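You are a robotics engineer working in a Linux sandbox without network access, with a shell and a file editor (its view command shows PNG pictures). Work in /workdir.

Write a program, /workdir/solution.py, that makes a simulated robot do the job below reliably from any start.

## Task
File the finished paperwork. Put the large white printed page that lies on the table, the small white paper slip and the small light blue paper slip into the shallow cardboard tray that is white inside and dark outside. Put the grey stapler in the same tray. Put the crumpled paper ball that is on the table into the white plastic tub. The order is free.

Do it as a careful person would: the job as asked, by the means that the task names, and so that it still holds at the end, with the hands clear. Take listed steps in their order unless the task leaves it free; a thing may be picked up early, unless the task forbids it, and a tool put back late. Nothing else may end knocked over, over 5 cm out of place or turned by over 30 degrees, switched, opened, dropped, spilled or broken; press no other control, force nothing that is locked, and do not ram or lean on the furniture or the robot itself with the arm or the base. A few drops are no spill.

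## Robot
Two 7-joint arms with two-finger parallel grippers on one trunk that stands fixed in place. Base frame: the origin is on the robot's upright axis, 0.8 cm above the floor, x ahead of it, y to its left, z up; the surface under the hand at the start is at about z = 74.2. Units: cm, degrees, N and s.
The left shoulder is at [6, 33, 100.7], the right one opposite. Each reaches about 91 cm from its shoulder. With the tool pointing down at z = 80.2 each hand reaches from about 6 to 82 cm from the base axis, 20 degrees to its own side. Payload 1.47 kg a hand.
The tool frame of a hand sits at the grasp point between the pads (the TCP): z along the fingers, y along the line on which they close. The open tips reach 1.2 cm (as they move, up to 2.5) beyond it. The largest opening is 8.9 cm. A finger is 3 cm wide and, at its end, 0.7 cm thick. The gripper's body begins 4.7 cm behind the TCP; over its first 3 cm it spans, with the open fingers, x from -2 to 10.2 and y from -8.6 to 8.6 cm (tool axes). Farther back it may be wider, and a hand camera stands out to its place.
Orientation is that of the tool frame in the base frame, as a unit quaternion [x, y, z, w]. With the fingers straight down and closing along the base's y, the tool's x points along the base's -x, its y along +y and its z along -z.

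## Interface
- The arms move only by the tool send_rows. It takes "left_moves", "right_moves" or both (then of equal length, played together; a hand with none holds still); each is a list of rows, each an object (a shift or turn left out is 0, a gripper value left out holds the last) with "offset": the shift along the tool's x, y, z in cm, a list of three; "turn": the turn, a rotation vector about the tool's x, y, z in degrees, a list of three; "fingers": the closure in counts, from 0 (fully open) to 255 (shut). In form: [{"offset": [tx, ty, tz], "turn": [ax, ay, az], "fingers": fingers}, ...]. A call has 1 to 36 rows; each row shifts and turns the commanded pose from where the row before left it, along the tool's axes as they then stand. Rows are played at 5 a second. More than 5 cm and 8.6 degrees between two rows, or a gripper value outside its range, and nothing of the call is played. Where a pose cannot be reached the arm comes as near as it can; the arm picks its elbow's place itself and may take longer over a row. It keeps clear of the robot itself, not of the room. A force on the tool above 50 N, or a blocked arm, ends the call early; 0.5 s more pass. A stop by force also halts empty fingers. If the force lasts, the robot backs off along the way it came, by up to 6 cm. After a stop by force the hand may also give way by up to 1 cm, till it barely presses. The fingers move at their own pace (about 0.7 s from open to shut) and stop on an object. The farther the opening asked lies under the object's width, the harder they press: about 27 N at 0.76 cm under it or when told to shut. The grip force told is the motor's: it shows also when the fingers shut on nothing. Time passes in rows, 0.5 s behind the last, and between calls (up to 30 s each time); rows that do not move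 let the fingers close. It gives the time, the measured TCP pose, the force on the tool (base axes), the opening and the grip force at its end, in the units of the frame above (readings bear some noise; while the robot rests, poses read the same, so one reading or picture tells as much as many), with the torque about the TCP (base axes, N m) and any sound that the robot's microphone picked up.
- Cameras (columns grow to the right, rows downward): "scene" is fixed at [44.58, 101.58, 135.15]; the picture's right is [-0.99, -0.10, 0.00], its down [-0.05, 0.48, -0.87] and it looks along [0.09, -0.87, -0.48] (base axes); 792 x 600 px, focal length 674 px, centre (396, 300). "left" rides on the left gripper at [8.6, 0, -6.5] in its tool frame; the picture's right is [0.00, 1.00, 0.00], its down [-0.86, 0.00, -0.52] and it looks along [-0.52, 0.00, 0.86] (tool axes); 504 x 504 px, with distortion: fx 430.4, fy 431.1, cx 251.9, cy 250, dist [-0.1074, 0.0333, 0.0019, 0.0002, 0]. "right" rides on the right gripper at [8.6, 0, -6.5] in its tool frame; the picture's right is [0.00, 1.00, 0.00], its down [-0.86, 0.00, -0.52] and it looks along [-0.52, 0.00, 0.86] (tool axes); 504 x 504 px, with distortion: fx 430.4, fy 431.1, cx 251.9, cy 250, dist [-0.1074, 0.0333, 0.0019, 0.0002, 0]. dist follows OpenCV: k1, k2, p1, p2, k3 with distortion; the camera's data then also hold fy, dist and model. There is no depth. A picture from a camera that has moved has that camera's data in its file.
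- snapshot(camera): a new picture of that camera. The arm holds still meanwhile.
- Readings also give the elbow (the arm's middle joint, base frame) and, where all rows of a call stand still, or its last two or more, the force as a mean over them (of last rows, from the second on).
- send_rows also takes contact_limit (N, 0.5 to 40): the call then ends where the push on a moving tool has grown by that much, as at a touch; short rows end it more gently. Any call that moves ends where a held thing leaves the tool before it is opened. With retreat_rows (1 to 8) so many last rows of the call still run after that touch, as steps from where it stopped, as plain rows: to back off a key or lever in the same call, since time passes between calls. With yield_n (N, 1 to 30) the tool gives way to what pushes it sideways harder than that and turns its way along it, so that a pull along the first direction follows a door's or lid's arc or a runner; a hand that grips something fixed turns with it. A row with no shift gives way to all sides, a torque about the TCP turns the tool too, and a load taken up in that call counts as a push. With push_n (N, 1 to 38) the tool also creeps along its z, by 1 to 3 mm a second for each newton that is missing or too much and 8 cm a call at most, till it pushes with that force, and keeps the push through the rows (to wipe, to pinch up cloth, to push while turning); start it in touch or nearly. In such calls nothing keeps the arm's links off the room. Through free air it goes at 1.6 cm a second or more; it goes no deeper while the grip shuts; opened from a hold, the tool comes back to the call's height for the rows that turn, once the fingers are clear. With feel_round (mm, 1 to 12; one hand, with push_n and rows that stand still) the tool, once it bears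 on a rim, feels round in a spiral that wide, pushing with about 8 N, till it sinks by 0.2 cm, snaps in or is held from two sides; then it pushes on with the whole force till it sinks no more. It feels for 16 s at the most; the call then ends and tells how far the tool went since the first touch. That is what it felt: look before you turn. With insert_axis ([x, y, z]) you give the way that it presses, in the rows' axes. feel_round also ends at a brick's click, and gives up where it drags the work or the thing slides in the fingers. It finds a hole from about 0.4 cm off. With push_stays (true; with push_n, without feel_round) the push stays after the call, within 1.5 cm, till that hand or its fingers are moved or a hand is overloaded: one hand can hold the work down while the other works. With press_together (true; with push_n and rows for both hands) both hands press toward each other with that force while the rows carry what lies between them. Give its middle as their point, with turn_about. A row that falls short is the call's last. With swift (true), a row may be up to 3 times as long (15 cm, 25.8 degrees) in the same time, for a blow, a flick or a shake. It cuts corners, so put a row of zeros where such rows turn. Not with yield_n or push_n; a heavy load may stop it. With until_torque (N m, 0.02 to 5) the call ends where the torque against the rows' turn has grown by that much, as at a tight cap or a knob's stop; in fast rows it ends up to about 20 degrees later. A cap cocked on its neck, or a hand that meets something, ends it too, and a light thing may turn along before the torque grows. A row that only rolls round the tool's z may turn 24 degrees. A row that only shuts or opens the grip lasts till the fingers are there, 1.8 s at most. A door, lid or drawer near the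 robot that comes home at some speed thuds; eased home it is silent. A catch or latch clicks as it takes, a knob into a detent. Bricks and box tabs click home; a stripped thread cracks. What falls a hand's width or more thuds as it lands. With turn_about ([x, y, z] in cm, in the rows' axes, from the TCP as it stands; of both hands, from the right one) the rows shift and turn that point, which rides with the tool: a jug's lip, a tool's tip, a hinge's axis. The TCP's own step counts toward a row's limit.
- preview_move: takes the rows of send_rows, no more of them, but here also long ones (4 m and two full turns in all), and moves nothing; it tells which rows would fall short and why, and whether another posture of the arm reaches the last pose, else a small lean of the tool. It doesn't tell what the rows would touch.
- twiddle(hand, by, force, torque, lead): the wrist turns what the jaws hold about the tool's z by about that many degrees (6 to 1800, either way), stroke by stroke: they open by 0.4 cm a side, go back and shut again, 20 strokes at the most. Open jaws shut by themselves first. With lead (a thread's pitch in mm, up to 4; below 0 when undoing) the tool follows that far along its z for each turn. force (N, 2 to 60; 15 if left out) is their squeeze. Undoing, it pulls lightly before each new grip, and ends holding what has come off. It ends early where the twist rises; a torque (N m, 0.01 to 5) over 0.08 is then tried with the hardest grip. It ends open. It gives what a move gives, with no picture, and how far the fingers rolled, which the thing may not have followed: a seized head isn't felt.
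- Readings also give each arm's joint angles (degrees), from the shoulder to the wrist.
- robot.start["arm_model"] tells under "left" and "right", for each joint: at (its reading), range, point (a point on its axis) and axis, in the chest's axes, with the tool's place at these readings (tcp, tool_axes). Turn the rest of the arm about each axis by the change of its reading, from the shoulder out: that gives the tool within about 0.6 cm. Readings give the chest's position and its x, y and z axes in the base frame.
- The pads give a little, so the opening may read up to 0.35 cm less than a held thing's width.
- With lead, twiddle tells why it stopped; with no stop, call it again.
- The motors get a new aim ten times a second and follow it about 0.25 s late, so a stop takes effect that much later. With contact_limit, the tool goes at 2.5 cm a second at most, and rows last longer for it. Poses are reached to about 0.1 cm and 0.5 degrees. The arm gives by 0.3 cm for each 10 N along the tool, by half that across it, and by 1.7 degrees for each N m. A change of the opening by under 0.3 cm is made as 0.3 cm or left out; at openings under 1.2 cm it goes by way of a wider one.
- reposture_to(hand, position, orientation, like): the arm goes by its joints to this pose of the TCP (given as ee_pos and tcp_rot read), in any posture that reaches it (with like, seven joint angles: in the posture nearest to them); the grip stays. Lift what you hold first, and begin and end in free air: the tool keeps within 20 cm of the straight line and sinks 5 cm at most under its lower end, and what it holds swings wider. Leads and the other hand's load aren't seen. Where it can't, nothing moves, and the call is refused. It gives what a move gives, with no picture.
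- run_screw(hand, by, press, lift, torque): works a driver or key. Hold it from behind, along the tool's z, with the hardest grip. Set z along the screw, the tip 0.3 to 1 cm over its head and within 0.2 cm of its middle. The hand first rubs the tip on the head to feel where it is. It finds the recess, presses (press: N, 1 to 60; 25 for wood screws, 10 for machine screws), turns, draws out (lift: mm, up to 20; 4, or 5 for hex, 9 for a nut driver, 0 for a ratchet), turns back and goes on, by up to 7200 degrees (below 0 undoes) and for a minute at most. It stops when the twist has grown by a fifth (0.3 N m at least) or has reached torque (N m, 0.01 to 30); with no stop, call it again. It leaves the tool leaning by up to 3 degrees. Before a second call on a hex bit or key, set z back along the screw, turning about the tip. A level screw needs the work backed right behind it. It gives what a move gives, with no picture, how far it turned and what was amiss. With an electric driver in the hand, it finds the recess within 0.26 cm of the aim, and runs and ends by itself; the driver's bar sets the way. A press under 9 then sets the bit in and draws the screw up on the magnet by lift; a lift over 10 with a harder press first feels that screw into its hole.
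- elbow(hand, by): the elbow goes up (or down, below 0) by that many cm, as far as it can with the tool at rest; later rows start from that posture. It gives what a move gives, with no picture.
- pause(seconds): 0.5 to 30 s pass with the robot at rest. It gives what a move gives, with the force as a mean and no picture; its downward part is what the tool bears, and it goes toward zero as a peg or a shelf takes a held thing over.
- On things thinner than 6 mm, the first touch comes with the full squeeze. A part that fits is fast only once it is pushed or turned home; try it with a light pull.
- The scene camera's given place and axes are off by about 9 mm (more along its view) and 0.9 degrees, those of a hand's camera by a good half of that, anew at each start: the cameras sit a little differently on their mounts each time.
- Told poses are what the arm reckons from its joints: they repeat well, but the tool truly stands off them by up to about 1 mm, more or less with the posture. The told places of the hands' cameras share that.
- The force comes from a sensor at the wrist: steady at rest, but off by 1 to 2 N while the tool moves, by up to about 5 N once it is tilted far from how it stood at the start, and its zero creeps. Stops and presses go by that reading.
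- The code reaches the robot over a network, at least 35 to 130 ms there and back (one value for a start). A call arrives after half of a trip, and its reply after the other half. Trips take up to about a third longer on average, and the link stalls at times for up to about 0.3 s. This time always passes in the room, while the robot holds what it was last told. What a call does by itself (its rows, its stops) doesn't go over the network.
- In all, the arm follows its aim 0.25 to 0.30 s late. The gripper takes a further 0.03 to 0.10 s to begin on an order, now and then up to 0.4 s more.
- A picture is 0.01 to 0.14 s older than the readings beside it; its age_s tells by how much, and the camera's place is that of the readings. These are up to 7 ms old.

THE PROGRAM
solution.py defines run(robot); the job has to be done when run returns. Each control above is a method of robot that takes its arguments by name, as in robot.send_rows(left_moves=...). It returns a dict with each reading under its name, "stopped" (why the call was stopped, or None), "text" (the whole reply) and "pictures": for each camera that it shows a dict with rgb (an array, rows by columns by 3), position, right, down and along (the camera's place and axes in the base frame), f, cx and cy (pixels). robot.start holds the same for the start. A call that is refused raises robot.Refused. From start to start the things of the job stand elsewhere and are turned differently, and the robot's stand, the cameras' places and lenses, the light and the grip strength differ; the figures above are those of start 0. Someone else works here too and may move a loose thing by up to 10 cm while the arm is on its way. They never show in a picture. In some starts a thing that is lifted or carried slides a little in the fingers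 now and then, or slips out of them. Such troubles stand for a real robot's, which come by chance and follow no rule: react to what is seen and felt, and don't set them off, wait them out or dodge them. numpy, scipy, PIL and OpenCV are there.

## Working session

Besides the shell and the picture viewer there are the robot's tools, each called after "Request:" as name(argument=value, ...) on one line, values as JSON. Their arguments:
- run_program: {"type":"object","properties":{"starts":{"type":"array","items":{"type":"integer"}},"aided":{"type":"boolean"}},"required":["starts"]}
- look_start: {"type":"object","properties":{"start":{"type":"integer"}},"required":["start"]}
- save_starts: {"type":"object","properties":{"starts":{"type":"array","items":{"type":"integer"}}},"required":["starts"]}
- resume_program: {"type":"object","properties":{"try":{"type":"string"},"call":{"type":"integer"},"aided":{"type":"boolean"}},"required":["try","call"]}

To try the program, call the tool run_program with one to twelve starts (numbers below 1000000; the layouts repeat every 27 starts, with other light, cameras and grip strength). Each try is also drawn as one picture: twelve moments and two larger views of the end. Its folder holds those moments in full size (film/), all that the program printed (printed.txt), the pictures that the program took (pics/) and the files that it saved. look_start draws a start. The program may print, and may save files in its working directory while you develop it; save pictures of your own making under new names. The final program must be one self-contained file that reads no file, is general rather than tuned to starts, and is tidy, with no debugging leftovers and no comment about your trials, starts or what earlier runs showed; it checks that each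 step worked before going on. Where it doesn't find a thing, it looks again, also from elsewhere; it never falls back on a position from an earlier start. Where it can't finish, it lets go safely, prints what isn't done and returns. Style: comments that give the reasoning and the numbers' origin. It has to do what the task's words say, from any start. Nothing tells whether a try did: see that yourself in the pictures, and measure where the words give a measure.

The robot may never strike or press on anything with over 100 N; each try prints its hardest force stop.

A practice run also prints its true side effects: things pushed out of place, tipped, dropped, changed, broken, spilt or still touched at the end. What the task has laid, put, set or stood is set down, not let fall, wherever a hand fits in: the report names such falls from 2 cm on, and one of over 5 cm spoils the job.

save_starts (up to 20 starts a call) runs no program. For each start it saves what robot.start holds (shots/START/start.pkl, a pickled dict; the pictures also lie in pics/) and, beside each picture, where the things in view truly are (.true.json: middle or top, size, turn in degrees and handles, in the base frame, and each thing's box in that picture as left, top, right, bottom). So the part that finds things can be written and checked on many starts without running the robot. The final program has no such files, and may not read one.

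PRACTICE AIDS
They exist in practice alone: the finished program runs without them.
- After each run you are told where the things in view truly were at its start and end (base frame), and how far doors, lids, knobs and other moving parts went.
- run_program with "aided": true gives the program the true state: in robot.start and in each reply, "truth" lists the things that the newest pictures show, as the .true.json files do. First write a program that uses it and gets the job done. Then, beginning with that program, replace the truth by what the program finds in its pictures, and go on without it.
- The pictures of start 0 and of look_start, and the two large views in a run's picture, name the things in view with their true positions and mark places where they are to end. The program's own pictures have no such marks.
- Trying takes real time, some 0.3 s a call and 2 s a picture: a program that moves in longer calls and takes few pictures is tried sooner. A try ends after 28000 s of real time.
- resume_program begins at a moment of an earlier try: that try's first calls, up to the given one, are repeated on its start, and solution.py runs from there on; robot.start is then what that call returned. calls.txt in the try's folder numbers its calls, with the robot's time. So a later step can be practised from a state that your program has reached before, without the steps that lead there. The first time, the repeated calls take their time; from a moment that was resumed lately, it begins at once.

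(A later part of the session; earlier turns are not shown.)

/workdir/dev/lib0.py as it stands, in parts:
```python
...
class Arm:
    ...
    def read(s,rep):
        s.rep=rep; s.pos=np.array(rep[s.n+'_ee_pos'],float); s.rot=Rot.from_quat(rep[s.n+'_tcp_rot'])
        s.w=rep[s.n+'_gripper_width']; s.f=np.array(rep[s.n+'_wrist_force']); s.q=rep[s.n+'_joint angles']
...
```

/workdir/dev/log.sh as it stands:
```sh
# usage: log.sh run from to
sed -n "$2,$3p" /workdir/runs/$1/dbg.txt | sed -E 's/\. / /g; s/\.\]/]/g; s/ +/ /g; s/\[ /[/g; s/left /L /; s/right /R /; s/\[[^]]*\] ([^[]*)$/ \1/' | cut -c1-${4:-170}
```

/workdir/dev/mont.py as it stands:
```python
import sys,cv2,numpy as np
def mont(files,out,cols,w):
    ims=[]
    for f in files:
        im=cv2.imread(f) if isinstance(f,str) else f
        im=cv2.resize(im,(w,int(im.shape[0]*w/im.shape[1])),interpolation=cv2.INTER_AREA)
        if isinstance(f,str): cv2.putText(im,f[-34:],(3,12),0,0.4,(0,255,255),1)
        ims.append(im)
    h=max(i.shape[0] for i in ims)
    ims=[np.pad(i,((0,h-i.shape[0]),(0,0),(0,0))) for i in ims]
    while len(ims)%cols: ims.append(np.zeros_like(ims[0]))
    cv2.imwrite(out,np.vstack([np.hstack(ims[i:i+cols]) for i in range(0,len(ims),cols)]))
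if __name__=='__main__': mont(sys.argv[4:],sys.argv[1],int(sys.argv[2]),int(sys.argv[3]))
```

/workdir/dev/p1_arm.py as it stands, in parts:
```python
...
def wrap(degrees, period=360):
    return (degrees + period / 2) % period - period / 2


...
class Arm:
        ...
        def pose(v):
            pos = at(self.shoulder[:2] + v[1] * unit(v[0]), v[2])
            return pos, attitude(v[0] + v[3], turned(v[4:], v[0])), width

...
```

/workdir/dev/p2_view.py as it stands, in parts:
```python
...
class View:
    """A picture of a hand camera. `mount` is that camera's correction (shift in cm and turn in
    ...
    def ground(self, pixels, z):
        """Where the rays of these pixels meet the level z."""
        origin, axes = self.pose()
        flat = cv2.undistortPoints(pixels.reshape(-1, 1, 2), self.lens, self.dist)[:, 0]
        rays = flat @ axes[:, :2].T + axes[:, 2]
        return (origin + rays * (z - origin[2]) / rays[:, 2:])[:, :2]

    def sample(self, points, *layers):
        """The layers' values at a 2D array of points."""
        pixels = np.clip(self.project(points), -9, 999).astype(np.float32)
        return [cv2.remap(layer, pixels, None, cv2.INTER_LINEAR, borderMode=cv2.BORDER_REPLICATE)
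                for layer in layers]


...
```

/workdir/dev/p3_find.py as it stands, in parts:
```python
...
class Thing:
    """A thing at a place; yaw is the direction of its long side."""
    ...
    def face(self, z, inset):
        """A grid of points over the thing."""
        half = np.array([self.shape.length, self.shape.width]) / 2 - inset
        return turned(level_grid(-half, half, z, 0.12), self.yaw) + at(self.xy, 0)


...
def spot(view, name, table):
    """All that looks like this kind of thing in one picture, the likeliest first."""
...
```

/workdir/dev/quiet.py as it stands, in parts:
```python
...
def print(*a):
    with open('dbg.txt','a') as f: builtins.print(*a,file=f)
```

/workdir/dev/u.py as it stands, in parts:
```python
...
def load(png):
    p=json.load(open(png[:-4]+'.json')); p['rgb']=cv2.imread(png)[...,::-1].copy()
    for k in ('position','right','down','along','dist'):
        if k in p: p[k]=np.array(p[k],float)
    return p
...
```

```bash
cd /workdir && ls runs | tail -12; for d in runs/013*; do echo "#### $d"; grep -nE 'Trouble|=====|survey' $d/dbg.txt | cut -c1-260; done
```

```text
009_start7
010_start23
010_start6
010_start8
011_start6
012_start6
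013_start104
013_start116
013_start118
013_start121
013_start123
013_start129
#### runs/013_start104
3:===== ball
20:survey page [ 35.8 -28.3] 85 0.93; tray [ 68.9 -26.7] 86 0.88; slip [41.6 -2.7] 174 1.00; slip [67.9  1.5] 87 1.00; tub [49.  18.3] 34 0.88; stapler [ 44.6 -54.8] 176 0.92; ball [69.  10.3] 0 0.93;
34:Trouble with the ball: the ball slipped out
38:===== ball
61:survey page [ 35.8 -28.3] 85 0.93; tray [ 68.9 -26.7] 86 0.88; slip [41.7 -2.6] 174 1.00; slip [68.   1.4] 87 1.00; tub [49.  18.3] 34 0.87; stapler [ 44.6 -54.9] 176 0.94;
77:survey page [ 35.8 -28.3] 85 0.95; tray [ 68.9 -26.7] 86 0.88; slip [41.6 -2.7] 174 1.00; slip [67.9  1.4] 87 1.00; tub [48.9 18.3] 34 0.89; stapler [ 44.6 -54.8] 176 0.93;
78:Trouble with the ball: the ball was not found
82:===== ball
99:survey page [ 35.8 -28.3] 85 0.93; tray [ 69.  -26.7] 86 0.89; slip [41.7 -2.7] 174 1.00; slip [68.   1.4] 87 1.00; tub [49.  18.3] 34 0.87; stapler [ 44.6 -54.8] 176 0.93;
100:Trouble with the ball: the ball was not found
104:===== page
137:===== slip
180:===== slip
234:===== stapler
247:Trouble with the stapler: the stapler slipped out
251:===== stapler
272:survey tray [ 68.9 -26.7] 86 0.86; tub [49.  18.3] 34 0.87; stapler [79.4  9.6] 90 0.63;
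280:Trouble with the stapler: a place is out of the right hand's reach
284:===== stapler
293:Trouble with the stapler: a place is out of the right hand's reach
#### runs/013_start116
3:===== ball
18:survey page [ 41.9 -13.2] 95 1.00; tray [74.4 -5.8] 96 0.94; tub [35. 44.] 4 0.99; slip [43.1 13. ] 4 1.00; slip [68.3 21.8] 97 1.00; stapler [ 55.3 -37.9] 10 0.99; ball [52.7 11.9] 0 0.98;
31:Trouble with the ball: the ball slipped out
35:===== ball
56:survey page [ 41.9 -13.3] 95 1.00; tray [74.4 -5.8] 96 0.93; tub [35. 44.] 4 0.99; slip [43.1 13.1] 4 1.00; slip [68.4 21.8] 97 1.00; stapler [ 55.3 -37.9] 10 0.99; ball [74.2 35.4] -0 0.53;
74:survey page [ 41.9 -13.3] 95 1.00; tray [74.4 -5.8] 96 0.93; tub [35. 44.] 4 0.99; slip [43.2 13.1] 4 1.00; slip [68.3 21.8] 97 1.00; stapler [ 55.3 -37.9] 10 0.99; ball [74.  35.5] 0 0.54;
83:Trouble with the ball: the ball was not found
87:===== ball
105:survey page [ 41.9 -13.2] 95 1.00; tray [74.4 -5.8] 96 0.93; tub [35. 44.] 4 0.99; slip [43.2 13.1] 4 1.00; slip [68.3 21.8] 97 1.00; stapler [ 55.3 -37.9] 10 0.98; ball [74.8 34.9] -0 0.56;
111:Trouble with the ball: the ball was not found
115:===== page
148:===== slip
189:===== slip
241:===== stapler
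253:Trouble with the stapler: the stapler slipped out
257:===== stapler
279:survey tub [34.9 43.9] 4 0.99; tray [74.3 -5.7] 96 0.92; stapler [77.4 32.7] 99 0.62; ball [74.6 34.9] -0 0.53;
302:survey tray [74.3 -5.8] 96 0.94; tub [35. 44.] 4 0.99; stapler [77.3 32.7] 100 0.62; ball [74.7 34.9] -0 0.52;
313:Trouble with the stapler: the stapler was not found
317:===== stapler
342:survey tray [74.3 -5.8] 96 0.92; tub [35. 44.] 4 0.99; stapler [77.6 32.7] 95 0.61; ball [74.6 35. ] -0 0.53;
353:Trouble with the stapler: the stapler was not found
#### runs/013_start118
3:===== ball
20:survey tub [43.5 24.7] 173 1.00; slip [40.9  6.7] 176 1.00; slip [67.1 11.7] 89 1.00; page [ 35.8 -19.1] 87 0.87; stapler [ 45.5 -45.4] 3 0.99; tray [ 69.  -16.5] 87 0.78; ball [31.9 11.4] 0 0.92;
36:Trouble with the ball: the ball slipped out
40:===== ball
61:survey tub [43.5 24.7] 173 0.99; slip [40.9  6.7] 176 1.00; slip [67.1 11.7] 89 1.00; stapler [ 45.5 -45.4] 3 1.00; page [ 35.8 -19.1] 87 0.87; tray [ 68.9 -16.5] 87 0.78;
77:survey tub [43.5 24.7] 173 1.00; stapler [ 45.6 -45.4] 3 1.00; slip [40.8  6.7] 176 1.00; slip [67.  11.6] 89 1.00; page [ 35.8 -19.1] 87 0.87; tray [ 69.  -16.5] 87 0.79;
78:Trouble with the ball: the ball was not found
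82:===== ball
99:survey tub [43.5 24.7] 173 1.00; stapler [ 45.5 -45.4] 3 1.00; slip [40.9  6.7] 176 1.00; slip [67.1 11.7] 89 1.00; page [ 35.8 -19.2] 87 0.87; tray [ 68.9 -16.5] 87 0.77;
100:Trouble with the ball: the ball was not found
104:===== page
139:===== slip
182:===== slip
236:===== stapler
249:Trouble with the stapler: the stapler slipped out
253:===== stapler
273:survey tub [43.5 24.7] 173 1.00; tray [ 68.9 -16.5] 87 0.77; stapler [78.  21.9] 86 0.64;
283:Trouble with the stapler: a place is out of the right hand's reach
287:===== stapler
296:Trouble with the stapler: a place is out of the right hand's reach
#### runs/013_start121
3:===== ball
20:survey page [ 42.9 -17.5] 84 1.00; tray [ 76.1 -16.5] 85 0.95; slip [49.1  8. ] 173 1.00; slip [75.5 11.7] 86 1.00; stapler [ 51.3 -44.3] -0 1.00; tub [54.8 32.6] 173 0.89; ball [59.9 11.5] -0 0.99;
33:Trouble with the ball: the ball slipped out
37:===== ball
58:survey page [ 42.8 -17.5] 84 1.00; tray [ 76.1 -16.5] 85 0.96; slip [49.1  8. ] 173 1.00; slip [75.5 11.7] 86 1.00; stapler [ 51.2 -44.3] -0 0.99; tub [54.8 32.5] 173 0.91;
77:survey page [ 42.8 -17.5] 84 1.00; tray [ 76.1 -16.5] 85 0.95; tub [54.8 32.5] 173 0.93; slip [49.1  8. ] 173 1.00; slip [75.5 11.7] 86 1.00; stapler [ 51.2 -44.2] -0 1.00;
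78:Trouble with the ball: the ball was not found
82:===== ball
100:survey page [ 42.8 -17.5] 84 1.00; tray [ 76.1 -16.5] 85 0.96; slip [49.1  8. ] 173 1.00; slip [75.5 11.7] 86 1.00; stapler [ 51.3 -44.3] -0 1.00; tub [54.8 32.5] 173 0.89;
101:Trouble with the ball: the ball was not found
105:===== page
138:===== slip
180:===== slip
233:===== stapler
245:Trouble with the stapler: the stapler slipped out
249:===== stapler
269:survey tray [ 76.1 -16.5] 85 0.95; tub [54.8 32.6] 173 0.91;
285:survey tray [ 76.1 -16.5] 85 0.96; tub [54.8 32.5] 173 0.90;
286:Trouble with the stapler: the stapler was not found
290:===== stapler
305:survey tray [ 76.1 -16.5] 85 0.97; tub [54.8 32.5] 173 0.91;
306:Trouble with the stapler: the stapler was not found
#### runs/013_start123
3:===== ball
20:survey page [ 33.8 -24.7] 87 0.95; tray [ 63.  -25.4] 83 0.86; slip [38.7  1.2] 176 1.00; slip [64.8  6.4] 89 1.00; stapler [ 43.7 -50.9] -2 0.96; tub [33.6 32.6] 26 0.88; ball [51.2  7.8] -0 0.96;
35:Trouble with the ball: the ball slipped out
39:===== ball
62:survey page [ 33.9 -24.7] 87 0.96; tray [ 63.  -25.4] 83 0.88; slip [38.7  1.2] 176 1.00; slip [64.8  6.4] 89 1.00; tub [33.6 32.6] 26 0.89; stapler [ 43.6 -50.9] -2 0.96;
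80:survey page [ 33.9 -24.7] 87 0.96; tray [ 63.  -25.4] 83 0.87; slip [64.8  6.4] 89 1.00; slip [38.6  1.2] 176 1.00; tub [33.6 32.6] 26 0.89; stapler [ 43.7 -50.9] -2 0.97;
81:Trouble with the ball: the ball was not found
85:===== ball
101:survey page [ 33.9 -24.7] 87 0.96; tray [ 63.  -25.4] 83 0.88; slip [38.7  1.2] 176 1.00; slip [64.8  6.4] 89 1.00; tub [33.6 32.6] 26 0.89; stapler [ 43.7 -51. ] -3 0.96;
102:Trouble with the ball: the ball was not found
106:===== page
137:===== slip
180:===== slip
234:===== stapler
247:Trouble with the stapler: the stapler slipped out
251:===== stapler
271:survey tray [ 62.9 -25.3] 83 0.86; tub [33.6 32.6] 26 0.89; stapler [75.7 17.1] 89 0.63;
281:Trouble with the stapler: a place is out of the right hand's reach
285:===== stapler
294:Trouble with the stapler: a place is out of the right hand's reach
#### runs/013_start129
3:===== ball
20:survey tub [35.9 28.5] 86 0.99; page [ 34.3 -27.2] 87 0.93; slip [39.  -1.3] 176 1.00; slip [65.1  3.9] 90 1.00; ball [48.7 21.1] -0 1.00; stapler [ 44.1 -53.6] -2 0.95; tray [ 67.5 -24.4] 87 0.75;
35:Trouble with the ball: the ball slipped out
39:===== ball
61:survey page [ 34.3 -27.3] 87 0.91; tub [34.5 20.9] 85 0.94; slip [39.  -1.3] 176 1.00; slip [65.1  3.9] 89 1.00; stapler [ 44.1 -53.6] -2 0.93; tray [ 67.5 -24.4] 87 0.78;
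79:survey page [ 34.3 -27.3] 87 0.93; tub [34.5 20.9] 85 0.93; slip [39.2 -1.3] 176 1.00; slip [65.3  3.8] 89 1.00; stapler [ 44.1 -53.6] -2 0.94; tray [ 67.5 -24.5] 87 0.76;
80:Trouble with the ball: the ball was not found
84:===== ball
100:survey page [ 34.3 -27.2] 87 0.91; tub [34.5 20.9] 85 0.93; slip [39.  -1.3] 176 1.00; slip [65.1  3.9] 89 1.00; stapler [ 44.1 -53.6] -2 0.94; tray [ 67.5 -24.4] 87 0.76;
101:Trouble with the ball: the ball was not found
105:===== page
138:===== slip
181:===== slip
235:===== stapler
248:Trouble with the stapler: the stapler slipped out
252:===== stapler
272:survey tub [34.5 20.9] 85 0.99; tray [ 67.5 -24.4] 88 0.74; stapler [76.7 12.3] 92 0.66;
298:survey tub [34.5 20.9] 85 0.98; tray [ 67.5 -24.4] 87 0.74; stapler [77.  12.2] 86 0.64;
307:Trouble with the stapler: the stapler was not found
311:===== stapler
337:survey tub [34.5 20.9] 85 0.99; tray [ 67.5 -24.4] 88 0.74; stapler [76.7 12.2] 92 0.63;
346:Trouble with the stapler: the stapler was not found
```

```bash
cd /workdir && sh dev/log.sh 013_start129 18 42; cat runs/013_start129/calls.txt | head -50; ls runs/013_start129 runs/013_start129/pics | head -60
```

```text
 -0.66168442]), 'right': array([0.17998604, -0.04766878, 0.17280118, -0.0133051 , 0.07267674,
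 0.23519561])} 23 0.05771650132213811 (np.float32(67.49306), np.float32(37.019485))
survey tub [35.9 28.5] 86 0.99; page [34.3 -27.2] 87 0.93; slip [39 -1.3] 176 1.00; slip [65.1 3.9] 90 1.00; ball [48.7 21.1] -0 1.00; stapler [44.1 -53.6] -2 0.95; tray 
 R 56.9 [33.9 23.6 117.18] [64 11 22] 8.87 [-0.2 0.3 0.5] [17 22 62 75 -25 69 13]  
 R 59.7 [33.63 23.73 117.27] [64 11 22] 8.87 [-0.1 0.1 0.1] [62 13 2 76 -0 66 0]  
 seen tub 36.27 28.59 85.1 0.99
 R 62.7 [45.52 17.14 95.31] [52 15 20] 8.87 [-0.3 0.1 0 ] [53 17 -2 107 1 31 -1]  
 seen ball 49.08 21.11 0.0 0.99
 R 68.2 [37.75 -47.92 118.1 ] [-25 -0 -0] 8.87 [0 0.3 -0.4] [18 -25 -30 101 -13 100 13]  
 R 69.9 [37.96 -47.95 118.07] [-25 0 0] 8.87 [-0.5 -0.3 0.1] [-26 -20 1 102 0 98 -0]  
 L 72.8 [48.98 21.12 90.66] [-15 -0 0] 8.87 [0 0.1 0 ] [2 -0 13 128 -0 53 0]  
 seen ball 48.82 20.78 -0.0 0.85
 L 74.3 [48.75 20.77 84.24] [-15 -0 0] 7.99 [0.1 -0.2 -0.2] [3 6 13 132 -2 42 2]  
 L 77.5 [48.89 20.8 77.78] [-15 -0 0] 7.99 [-0.1 0.1 -0.1] [4 15 12 134 -6 32 5]  
 L 79.4 [48.96 20.77 77.99] [-15 -0 0] 3.4 [-2.6 0.7 5.1] [4 15 12 134 -6 32 5]  
 L 81.8 [48.75 20.83 90.66] [-15 -0 0] 3.37 [0.4 -0.1 -0.4] [3 -0 13 128 0 53 1]  
 L 83.9 [34.4 28.77 90.55] [-5 8 -1] 3.37 [0.1 -0.1 -0.3] [2 -41 8 164 6 49 -1]  
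Trouble with the ball: the ball slipped out
 L 85.1 [34.41 28.77 90.55] [-5 8 -1] 4.96 [0 0.1 -0.3] [2 -41 7 164 6 49 -1]  
 L 86.7 [33.74 28.86 95.51] [-5 8 -1] 4.96 [0 0 -0.4] [2 -47 6 159 5 60 -1]  
 L 87.5 [33.74 28.85 95.47] [-5 8 -1] 4.96 [0 -0.1 -0.5] [2 -47 6 159 5 60 -1]  
===== ball
 L 89.5 [31.09 29.34 117.38] [-8 25 -4] 8.87 [0.2 -0.2 -0.6] [2 -60 2 134 4 81 -5]  
 seen tub 34.5 21.03 85.1 0.93
 L 92.2 [33.8 23.9 119.17] [62 12 22] 8.87 [-0.1 -0.4 -0.1] [-30 -48 36 113 4 96 62]  
1 6.4 s send_rows
2 13.8 s send_rows
3 13.9 s snapshot
4 16.9 s send_rows
5 16.9 s snapshot
6 19.8 s send_rows
7 19.8 s snapshot
8 22.6 s send_rows
9 22.7 s snapshot
10 25.3 s send_rows
11 29.5 s send_rows
12 31.2 s reposture_to
13 31.3 s snapshot
14 34.7 s send_rows
15 34.8 s snapshot
16 37.1 s send_rows
17 38.7 s reposture_to
18 38.8 s snapshot
19 41.2 s send_rows
20 41.2 s snapshot
21 44.2 s send_rows
22 44.3 s snapshot
23 56.9 s send_rows
24 59.7 s reposture_to
25 59.8 s snapshot
26 62.7 s send_rows
27 62.7 s snapshot
28 68.2 s send_rows
29 69.9 s reposture_to
30 72.8 s send_rows
31 72.9 s snapshot
32 74.3 s send_rows
33 77.5 s send_rows
34 79.4 s send_rows
35 81.8 s send_rows
36 83.9 s send_rows
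37 85.1 s send_rows
38 86.7 s send_rows
39 87.5 s send_rows
40 89.5 s send_rows
41 89.5 s snapshot
42 92.2 s send_rows
43 94.3 s reposture_to
44 94.4 s snapshot
45 99.3 s send_rows
46 102.0 s reposture_to
47 102.0 s snapshot
48 106.9 s send_rows
49 109.6 s reposture_to
50 109.6 s snapshot
runs/013_start129:
calls.txt
dbg.txt
film
film.png
pics
printed.txt
solution.py

runs/013_start129/pics:
000_left.json
000_left.png
000_right.json
000_right.png
000_scene.json
000_scene.png
005_left.json
005_left.png
007_left.json
007_left.png
010_left.json
010_left.png
012_left.json
012_left.png
018_right.json
018_right.png
020_right.json
020_right.png
024_right.json
024_right.png
026_right.json
026_right.png
029_right.json
029_right.png
033_right.json
033_right.png
036_right.json
036_right.png
041_left.json
041_left.png
054_left.json
054_left.png
058_left.json
058_left.png
062_left.json
062_left.png
066_left.json
066_left.png
069_left.json
069_left.png
072_left.json
072_left.png
075_left.json
075_left.png
079_right.json
079_right.png
081_right.json
081_right.png
085_right.json
085_right.png
```

```bash
cd /workdir && ls runs/013_start129/film; cat runs/013_start129/printed.txt | head -30; python3 dev/mont.py /tmp/m.png 3 504 runs/013_start129/pics/033_right.png runs/013_start129/pics/036_right.png runs/013_start129/pics/041_left.png runs/013_start129/pics/054_left.png runs/013_start129/pics/058_left.png runs/013_start129/pics/000_scene.png
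```

```text
00_0s.png
01_25s.png
02_68s.png
03_92s.png
04_120s.png
05_162s.png
06_230s.png
07_289s.png
08_362s.png
09_453s.png
10_628s.png
11_719s.png
```

View /tmp/m.png

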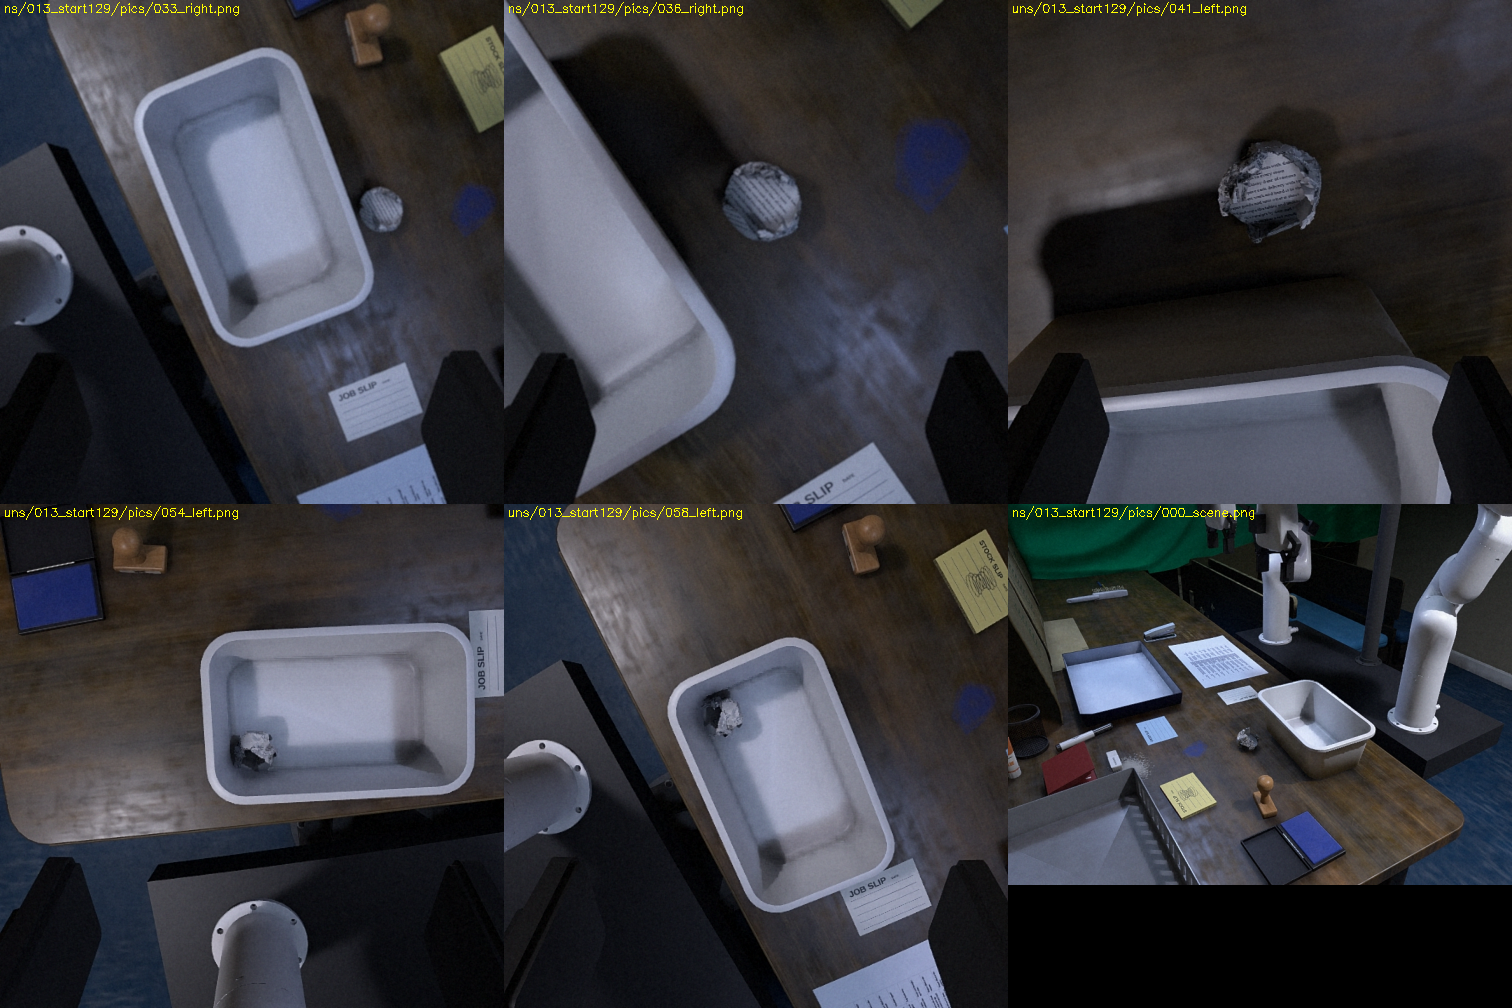

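```bash
cd /workdir/dev && cat data.py t_find2.py fake.py mont.py
```

```text
import sys,glob,json,time,pickle
sys.path.insert(0,'/workdir/dev')
import u
from mont import mont
import os
for _p in ('p1_arm','p2_view','p3_find'):
    if os.path.exists(f'/workdir/dev/{_p}.py'): exec(open(f'/workdir/dev/{_p}.py').read())
np.set_printoptions(precision=2,suppress=True,linewidth=200)
CAL=pickle.load(open('/workdir/dev/cal.pkl','rb'))
def survey(d):
    f=sorted(glob.glob(d+'/pics/*.png')); log=json.load(open(d+'/log.json')); m,z=CAL[d]
    return {l[0]:(View(u.load(x),m[x.split('_')[-1][:-4]]),l[1]) for x,l in zip(f[3:],log)},z
def local(view,c,yaw,z,hx,hy,s):
    g=turned(level_grid((-hx,-hy),(hx,hy),0,1/s),yaw)+at(c,z)
    im=view.sample(g,view.rgb)[0][...,::-1]; im=(255*(im/255)**.6).astype(np.uint8).copy()
    for x in range(-int(hx),int(hx)+1):
        for y in range(-int(hy),int(hy)+1):
            if x%5==0 and y%5==0: cv2.circle(im,(int((y+hy)*s),int((x+hx)*s)),2,(0,0,255),-1)
            elif s>20: cv2.circle(im,(int((y+hy)*s),int((x+hx)*s)),1,(0,255,255),-1)
    return im
import pickle,numpy as np,collections
rec=pickle.load(open('/tmp/rec0.pkl','rb'))+pickle.load(open('/tmp/rec1.pkl','rb'))
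N={'page':['first printed page'],'slip':['loose job slip','loose order slip'],'stapler':['stapler'],'ball':['paper ball'],'tray':['cardboard tray'],'tub':['white tub']}
for name in N:
    for tn in N[name]:
        good=[r for r in rec if r[2]==name and r[6][1]==tn and r[6][0]<1.5]
        best=collections.defaultdict(lambda:(0,0))
        for r in good: best[r[0]]=max(best[r[0]],(r[5],r[6][0]))
        print(tn,len(best),'best scores',np.sort([b[0] for b in best.values()]).round(2)[:6],'err',np.sort([b[1] for b in best.values()]).round(2)[-3:])
    bad=sorted([r for r in rec if r[2]==name and not(r[6][1] in N[name] and r[6][0]<2.5)],key=lambda r:-r[5])[:4]
    for r in bad: print('    FALSE',r[0][-3:],r[1],r[3].round(),round(r[5],2),r[6][1],round(r[6][0],1))
# a crude stand-in for the robot: ideal motion, pictures drawn from a start's truth
import sys,time; sys.path.insert(0,'/workdir/dev')
import u,builtins
src=open('/workdir/solution.py').read(); exec(src[src.index('from collections'):])
class Fake:
    class Refused(Exception): pass
    def __init__(s,n):
        s.start=u.start(n); s.r={k:v for k,v in s.start.items() if k!='pictures'}; s.calls=0; s.rows=0
    def send_rows(s,left_moves=None,right_moves=None,**o):
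        side='left' if left_moves else 'right'; p=np.array(s.r[side+'_ee_pos']); r=Rot.from_quat(s.r[side+'_tcp_rot']); s.calls+=1
        for row in left_moves or right_moves:
            assert np.linalg.norm(row['offset'])<=5 and np.linalg.norm(row['turn'])<=8.6
            p=p+r.apply(row['offset']); r=r*Rot.from_rotvec(row['turn'],degrees=True); s.rows+=1
            if 'fingers' in row: s.r[side+'_gripper_width']=max(8.9*(1-row['fingers']/255),0) or 3
        s.r[side+'_ee_pos']=p; s.r[side+'_tcp_rot']=r.as_quat()
        a=getattr(s.desk,side); j=a.posture(p,r)
        if j is None or j[5]<8: builtins.print('   HARD',side,sys._getframe(3).f_code.co_name,sys._getframe(3).f_lineno,p.round(),np.hstack(heading_and_lean(r)).round(),j if j is None else j.round())
        return s.r
    def reposture_to(s,**k): s.r[k['hand']+'_joint angles']=k['like']; return s.r
def tray_floor(v,t,z): return t.xy
tray_floor.dbg=0
class D(Desk):
    def snap(s): return None
    def recognise(s,v,t): t.view=None; return True
    def survey(s):
        for side,*aim in SURVEY: s.use(getattr(s,side)).travel(*s.view_pose(*aim),OPEN)
        T=u.truth(s.n); tr=T['cardboard tray floor']; t=T['first printed page']; c=np.array(t['own_corners']); yaw=bearing(c[0]-c[1]+c[3]-c[2]); P=np.array(t['centre'][:2])
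        O=P-13.8*unit(yaw); s.inward=yaw; s.station=O+unit(yaw+90)*(-57-O[1]); s.table=t['centre'][2]
        f=lambda n:T[n]['centre'][:2]
        s.things=[Thing('tray',np.array(tr['top'][:2])+turned([-.4,-.85],tr['yaw']),tr['yaw']+90),Thing('tub',f('white tub'),T['white tub']['yaw']),Thing('page',P,yaw+90),Thing('slip',P+turned([3.7,26.1],yaw),yaw),Thing('slip',f('loose order slip'),yaw+91),Thing('ball',f('paper ball'),0),Thing('stapler',P+turned([11.1,-25.9],yaw),yaw)]
if __name__=='__main__':
  if len(sys.argv)>2: print=lambda *a:0
  else: print=lambda *a: a[0]!='  ' and builtins.print(*a)
  for n in map(int,sys.argv[1:]):
    r=Fake(n); d=r.desk=D(r); d.n=n; t=time.time()
    try: d.work()
    except Trouble as e: builtins.print('TROUBLE',e,d.todo)
    builtins.print(n,r.calls,r.rows,round(time.time()-t))
import sys,cv2,numpy as np
def mont(files,out,cols,w):
    ims=[]
    for f in files:
        im=cv2.imread(f) if isinstance(f,str) else f
        im=cv2.resize(im,(w,int(im.shape[0]*w/im.shape[1])),interpolation=cv2.INTER_AREA)
        if isinstance(f,str): cv2.putText(im,f[-34:],(3,12),0,0.4,(0,255,255),1)
        ims.append(im)
    h=max(i.shape[0] for i in ims)
    ims=[np.pad(i,((0,h-i.shape[0]),(0,0),(0,0))) for i in ims]
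    while len(ims)%cols: ims.append(np.zeros_like(ims[0]))
    cv2.imwrite(out,np.vstack([np.hstack(ims[i:i+cols]) for i in range(0,len(ims),cols)]))
if __name__=='__main__': mont(sys.argv[4:],sys.argv[1],int(sys.argv[2]),int(sys.argv[3]))
```

```bash
cd /workdir/dev && python3 t_find2.py; cat > rundata.py <<'EOF'
# views of a run of the real program, with its calibration read from dbg.txt
import re
from data import *
def runviews(d):
    d='/workdir/runs/'+d; s=open(d+'/dbg.txt').read(); s=s[s.index('table '):]
    z=float(s.split()[1]); m={k:np.array(eval(re.search("'%s': array\((\[.*?\])"%k,s,re.S).group(1))) for k in('left','right')}
    f=[x for x in sorted(glob.glob(d+'/pics/*.png')) if 'scene' not in x][2:]
    out=[]
    for x in f:
        v=View(u.load(x),m[x.split('_')[-1][:-4]]); v.name=os.path.basename(x)[:-4]; out.append(v)
    return out,z
EOF
cat > t_ver0.py <<'EOF'
from rundata import *
out={}
for d in sorted(glob.glob('/workdir/runs/013*')):
    d=os.path.basename(d); V,z=runviews(d)
    for name in('tray','tub'):
        L=[]
        for v in V:
            aim=v.ground(np.array([[252.,202]]),z)[0]
            if v.pose()[0][2]<z+44: continue
            s=spot(v,name,z)
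            if s and np.linalg.norm(s[0].xy-aim)<2: L.append((v.name,v.picture,v.mount,s[0].xy,s[0].yaw,s[0].score,z))
        out[d,name]=L; print(d,name,[(l[0],round(l[5],2)) for l in L])
pickle.dump(out,open('/tmp/ver.pkl','wb'))
EOF
python3 t_ver0.py | sed 's/np.float64//g'
```

```text
first printed page 16 best scores [0.55 0.64 0.74 0.76 0.79 0.8 ] err [0.17 0.21 0.44]
    FALSE t34 E [ 38. -17.] 0.6 first printed page 7.6
    FALSE t23 E [49. 10.] 0.58 white tub 1.6
    FALSE t44 F [51. 25.] 0.51 white tub 3.1
    FALSE t69 C [ 62. -22.] 0.5 cardboard tray 3.6
loose job slip 16 best scores [0.94 1.   1.   1.   1.   1.  ] err [0.14 0.17 0.18]
loose order slip 16 best scores [1. 1. 1. 1. 1. 1.] err [0.18 0.18 0.29]
    FALSE t23 F [65. 39.] 0.82 ink pad lid 0.1
    FALSE t30 C [29. -7.] 0.56 first printed page 14.4
    FALSE t35 C [34. -1.] 0.56 first printed page 14.5
    FALSE t69 B [ 79. -46.] 0.56 cardboard tray 26.6
stapler 16 best scores [0.94 0.94 0.94 0.97 0.97 0.97] err [0.25 0.28 0.29]
    FALSE t44 F [84. 30.] 0.67 slip pad 7.7
    FALSE t64 F [78. 22.] 0.67 eraser 2.8
    FALSE t13 D [ 31. -22.] 0.67 first printed page 13.0
    FALSE t27 F [82. 21.] 0.65 slip pad 7.7
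paper ball 16 best scores [0.87 0.93 0.93 0.93 0.95 0.95] err [0.21 0.21 0.32]
    FALSE t44 station [ 21. -43.] 0.78 first printed page 27.6
    FALSE t44 D [ 27. -18.] 0.77 first printed page 14.7
    FALSE t13 A [ 16. -49.] 0.77 stapler 35.5
    FALSE t23 station [ 41. -65.] 0.75 stapler 2.7
cardboard tray 16 best scores [0.54 0.59 0.64 0.78 0.78 0.8 ] err [0.34 0.6  0.74]
    FALSE t30 C [ 43. -14.] 0.51 first printed page 8.3
    FALSE t47 C [ 39. -18.] 0.49 first printed page 3.7
    FALSE t47 E [ 40. -17.] 0.47 first printed page 2.6
    FALSE t30 D [ 28. -23.] 0.47 first printed page 9.5
white tub 16 best scores [0.66 0.7  0.72 0.75 0.75 0.81] err [0.17 0.18 0.19]
    FALSE t26 D [ 38. -24.] 0.6 first printed page 5.7
    FALSE rt7 D [ 40. -25.] 0.6 first printed page 4.9
    FALSE t52 D [ 41. -27.] 0.58 first printed page 4.4
    FALSE t26 E [ 38. -12.] 0.53 first printed page 12.6
013_start104 tray [('167_right', (0.88)), ('185_right', (0.87)), ('212_right', (0.85)), ('228_right', (0.87)), ('264_right', (0.87)), ('279_right', (0.9)), ('281_right', (0.88)), ('297_right', (0.88)), ('299_right', (0.84)), ('301_right', (0.85)), ('329_left', (0.97)), ('339_right', (0.85))]
013_start104 tub [('032_right', (1.0)), ('052_left', (1.0)), ('056_left', (1.0)), ('060_left', (1.0)), ('092_right', (1.0)), ('122_left', (1.0))]
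013_start116 tray [('182_right', (0.78)), ('200_right', (0.74)), ('224_right', (0.73)), ('240_right', (0.75)), ('275_right', (0.72)), ('289_right', (0.73)), ('291_right', (0.75)), ('306_right', (0.73)), ('308_right', (0.81)), ('311_right', (0.97)), ('339_left', (0.98)), ('380_right', (0.74))]
013_start116 tub [('016_right', (0.41)), ('030_left', (1.0)), ('048_left', (1.0)), ('050_left', (1.0)), ('054_left', (1.0)), ('071_right', (0.42)), ('084_left', (1.0)), ('104_right', (0.41)), ('127_left', (1.0)), ('146_right', (0.41))]
013_start118 tray [('170_right', (0.84)), ('187_right', (0.81)), ('213_right', (0.81)), ('230_right', (0.82)), ('266_right', (0.8)), ('281_right', (0.8)), ('284_right', (0.8)), ('299_right', (0.81)), ('301_right', (0.79)), ('303_right', (0.8)), ('330_left', (0.98)), ('342_right', (0.83))]
013_start118 tub [('024_right', (0.44)), ('033_right', (1.0)), ('055_left', (1.0)), ('057_left', (1.0)), ('061_left', (1.0)), ('083_right', (0.46)), ('092_right', (1.0)), ('099_right', (0.46)), ('122_left', (1.0)), ('143_right', (0.46)), ('153_right', (0.41)), ('166_right', (0.42))]
013_start121 tray [('018_right', (0.45)), ('139_right', (0.45)), ('169_right', (0.87)), ('187_right', (0.85)), ('213_right', (0.86)), ('228_right', (0.86)), ('264_right', (0.83)), ('279_right', (0.85)), ('281_right', (0.87)), ('295_right', (0.82)), ('298_right', (0.86)), ('301_right', (0.98)), ('326_left', (0.98)), ('355_right', (0.86))]
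013_start121 tub [('033_left', (1.0)), ('051_left', (1.0)), ('053_left', (1.0)), ('056_left', (1.0)), ('088_left', (1.0)), ('123_left', (1.0)), ('155_right', (0.41)), ('167_right', (0.41))]
013_start123 tray [('168_right', (0.98)), ('186_right', (0.97)), ('213_right', (0.97)), ('228_right', (0.96)), ('264_right', (0.95)), ('280_right', (0.96)), ('282_right', (0.97)), ('298_right', (0.97)), ('300_right', (0.89)), ('302_right', (0.97)), ('328_left', (0.98)), ('341_right', (0.97))]
013_start123 tub [('032_right', (1.0)), ('054_left', (1.0)), ('058_left', (1.0)), ('062_left', (1.0)), ('093_right', (1.0)), ('126_left', (1.0)), ('166_right', (0.41))]
013_start129 tray [('170_right', (0.86)), ('187_right', (0.81)), ('214_right', (0.75)), ('230_right', (0.83)), ('266_right', (0.85)), ('281_right', (0.86)), ('284_right', (0.82)), ('299_right', (0.86)), ('301_right', (0.84)), ('303_right', (0.82)), ('329_left', (0.97)), ('373_right', (0.78))]
013_start129 tub [('033_right', (0.99)), ('093_right', (1.0)), ('125_left', (1.0))]/workdir/dev/rundata.py:6: SyntaxWarning: invalid escape sequence '\('
  z=float(s.split()[1]); m={k:np.array(eval(re.search("'%s': array\((\[.*?\])"%k,s,re.S).group(1))) for k in('left','right')}
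```

```bash
cd /workdir/dev && sed -i 's/re.search("/re.search(r"/' rundata.py && cat > t_ver1.py <<'EOF'
from data import *
D=pickle.load(open('/tmp/ver.pkl','rb'))
def marks(view,box,table):
    light,=view.sample(box.face(table+0.4,2.5 if box.name=='tray' else 3.0),view.light)
    return cv2.morphologyEx(cv2.GaussianBlur(light,(0,0),0.8),cv2.MORPH_BLACKHAT,np.ones((11,11)))
def changed(a,b):
    k=np.ones((7,7))
    return np.maximum(a-1.4*cv2.dilate(b,k),b-1.4*cv2.dilate(a,k))>0.04
ims=[]
for (d,name),L in D.items():
    L=[l for l in L if l[5]>.6]
    if name=='tray': L=L[:9]+L[-1:]
    else: L=[l for l in L if 'left' in l[0]][:1]+L
    prev=None; res=[]
    for i,(n,pic,m,xy,yaw,sc,z) in enumerate(L):
        v=View(pic,m); yaw=L[0][4]+wrap(yaw-L[0][4],180); box=Thing(name,xy,yaw); mk=marks(v,box,z)
        if prev is not None:
            c=changed(prev,mk); res.append(round(c.sum()*.0144,1))
            if d in sys.argv[1:] and name=='tray' and i in(1,2,3,5,8):
                rgb=v.sample(box.face(z+.4,2.5),v.rgb)[0][...,::-1]; rgb=np.clip(rgb*230/np.percentile(rgb,99),0,255).astype(np.uint8); o=rgb.copy(); o[c]=(0,0,255); ims.append(np.hstack([rgb,o]))
        prev=mk
    print(d,name,*res)
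if ims: mont(ims,'/tmp/m.png',5,336)
EOF
python3 t_ver1.py 013_start129 013_start116 013_start104
```

```text
013_start104 tray 207.8 0.1 17.8 0.1 24.7 0.0 18.5 1.4 1.6
013_start104 tub 18.5 18.5 0.0 0.1 0.3 0.1
013_start116 tray 189.7 0.3 18.7 0.0 23.4 0.0 16.7 31.8 31.8
013_start116 tub 0.0 23.6 0.5 0.8 0.3 0.4
013_start118 tray 187.7 0.0 18.5 1.7 21.0 0.0 17.3 1.5 1.6
013_start118 tub 23.4 23.4 0.0 0.2 0.3 0.1
013_start121 tray 171.7 0.2 11.9 0.2 21.0 0.5 15.6 30.9 29.6
013_start121 tub 0.0 17.0 0.1 0.0 0.0 0.0
013_start123 tray 204.0 0.6 21.6 0.0 27.0 0.9 24.9 12.3 10.3
013_start123 tub 18.2 18.2 0.0 0.0 0.1 0.0
013_start129 tray 178.1 0.1 15.9 0.0 16.5 0.0 16.3 6.6 6.7
013_start129 tub 9.8 8.6 0.0
```

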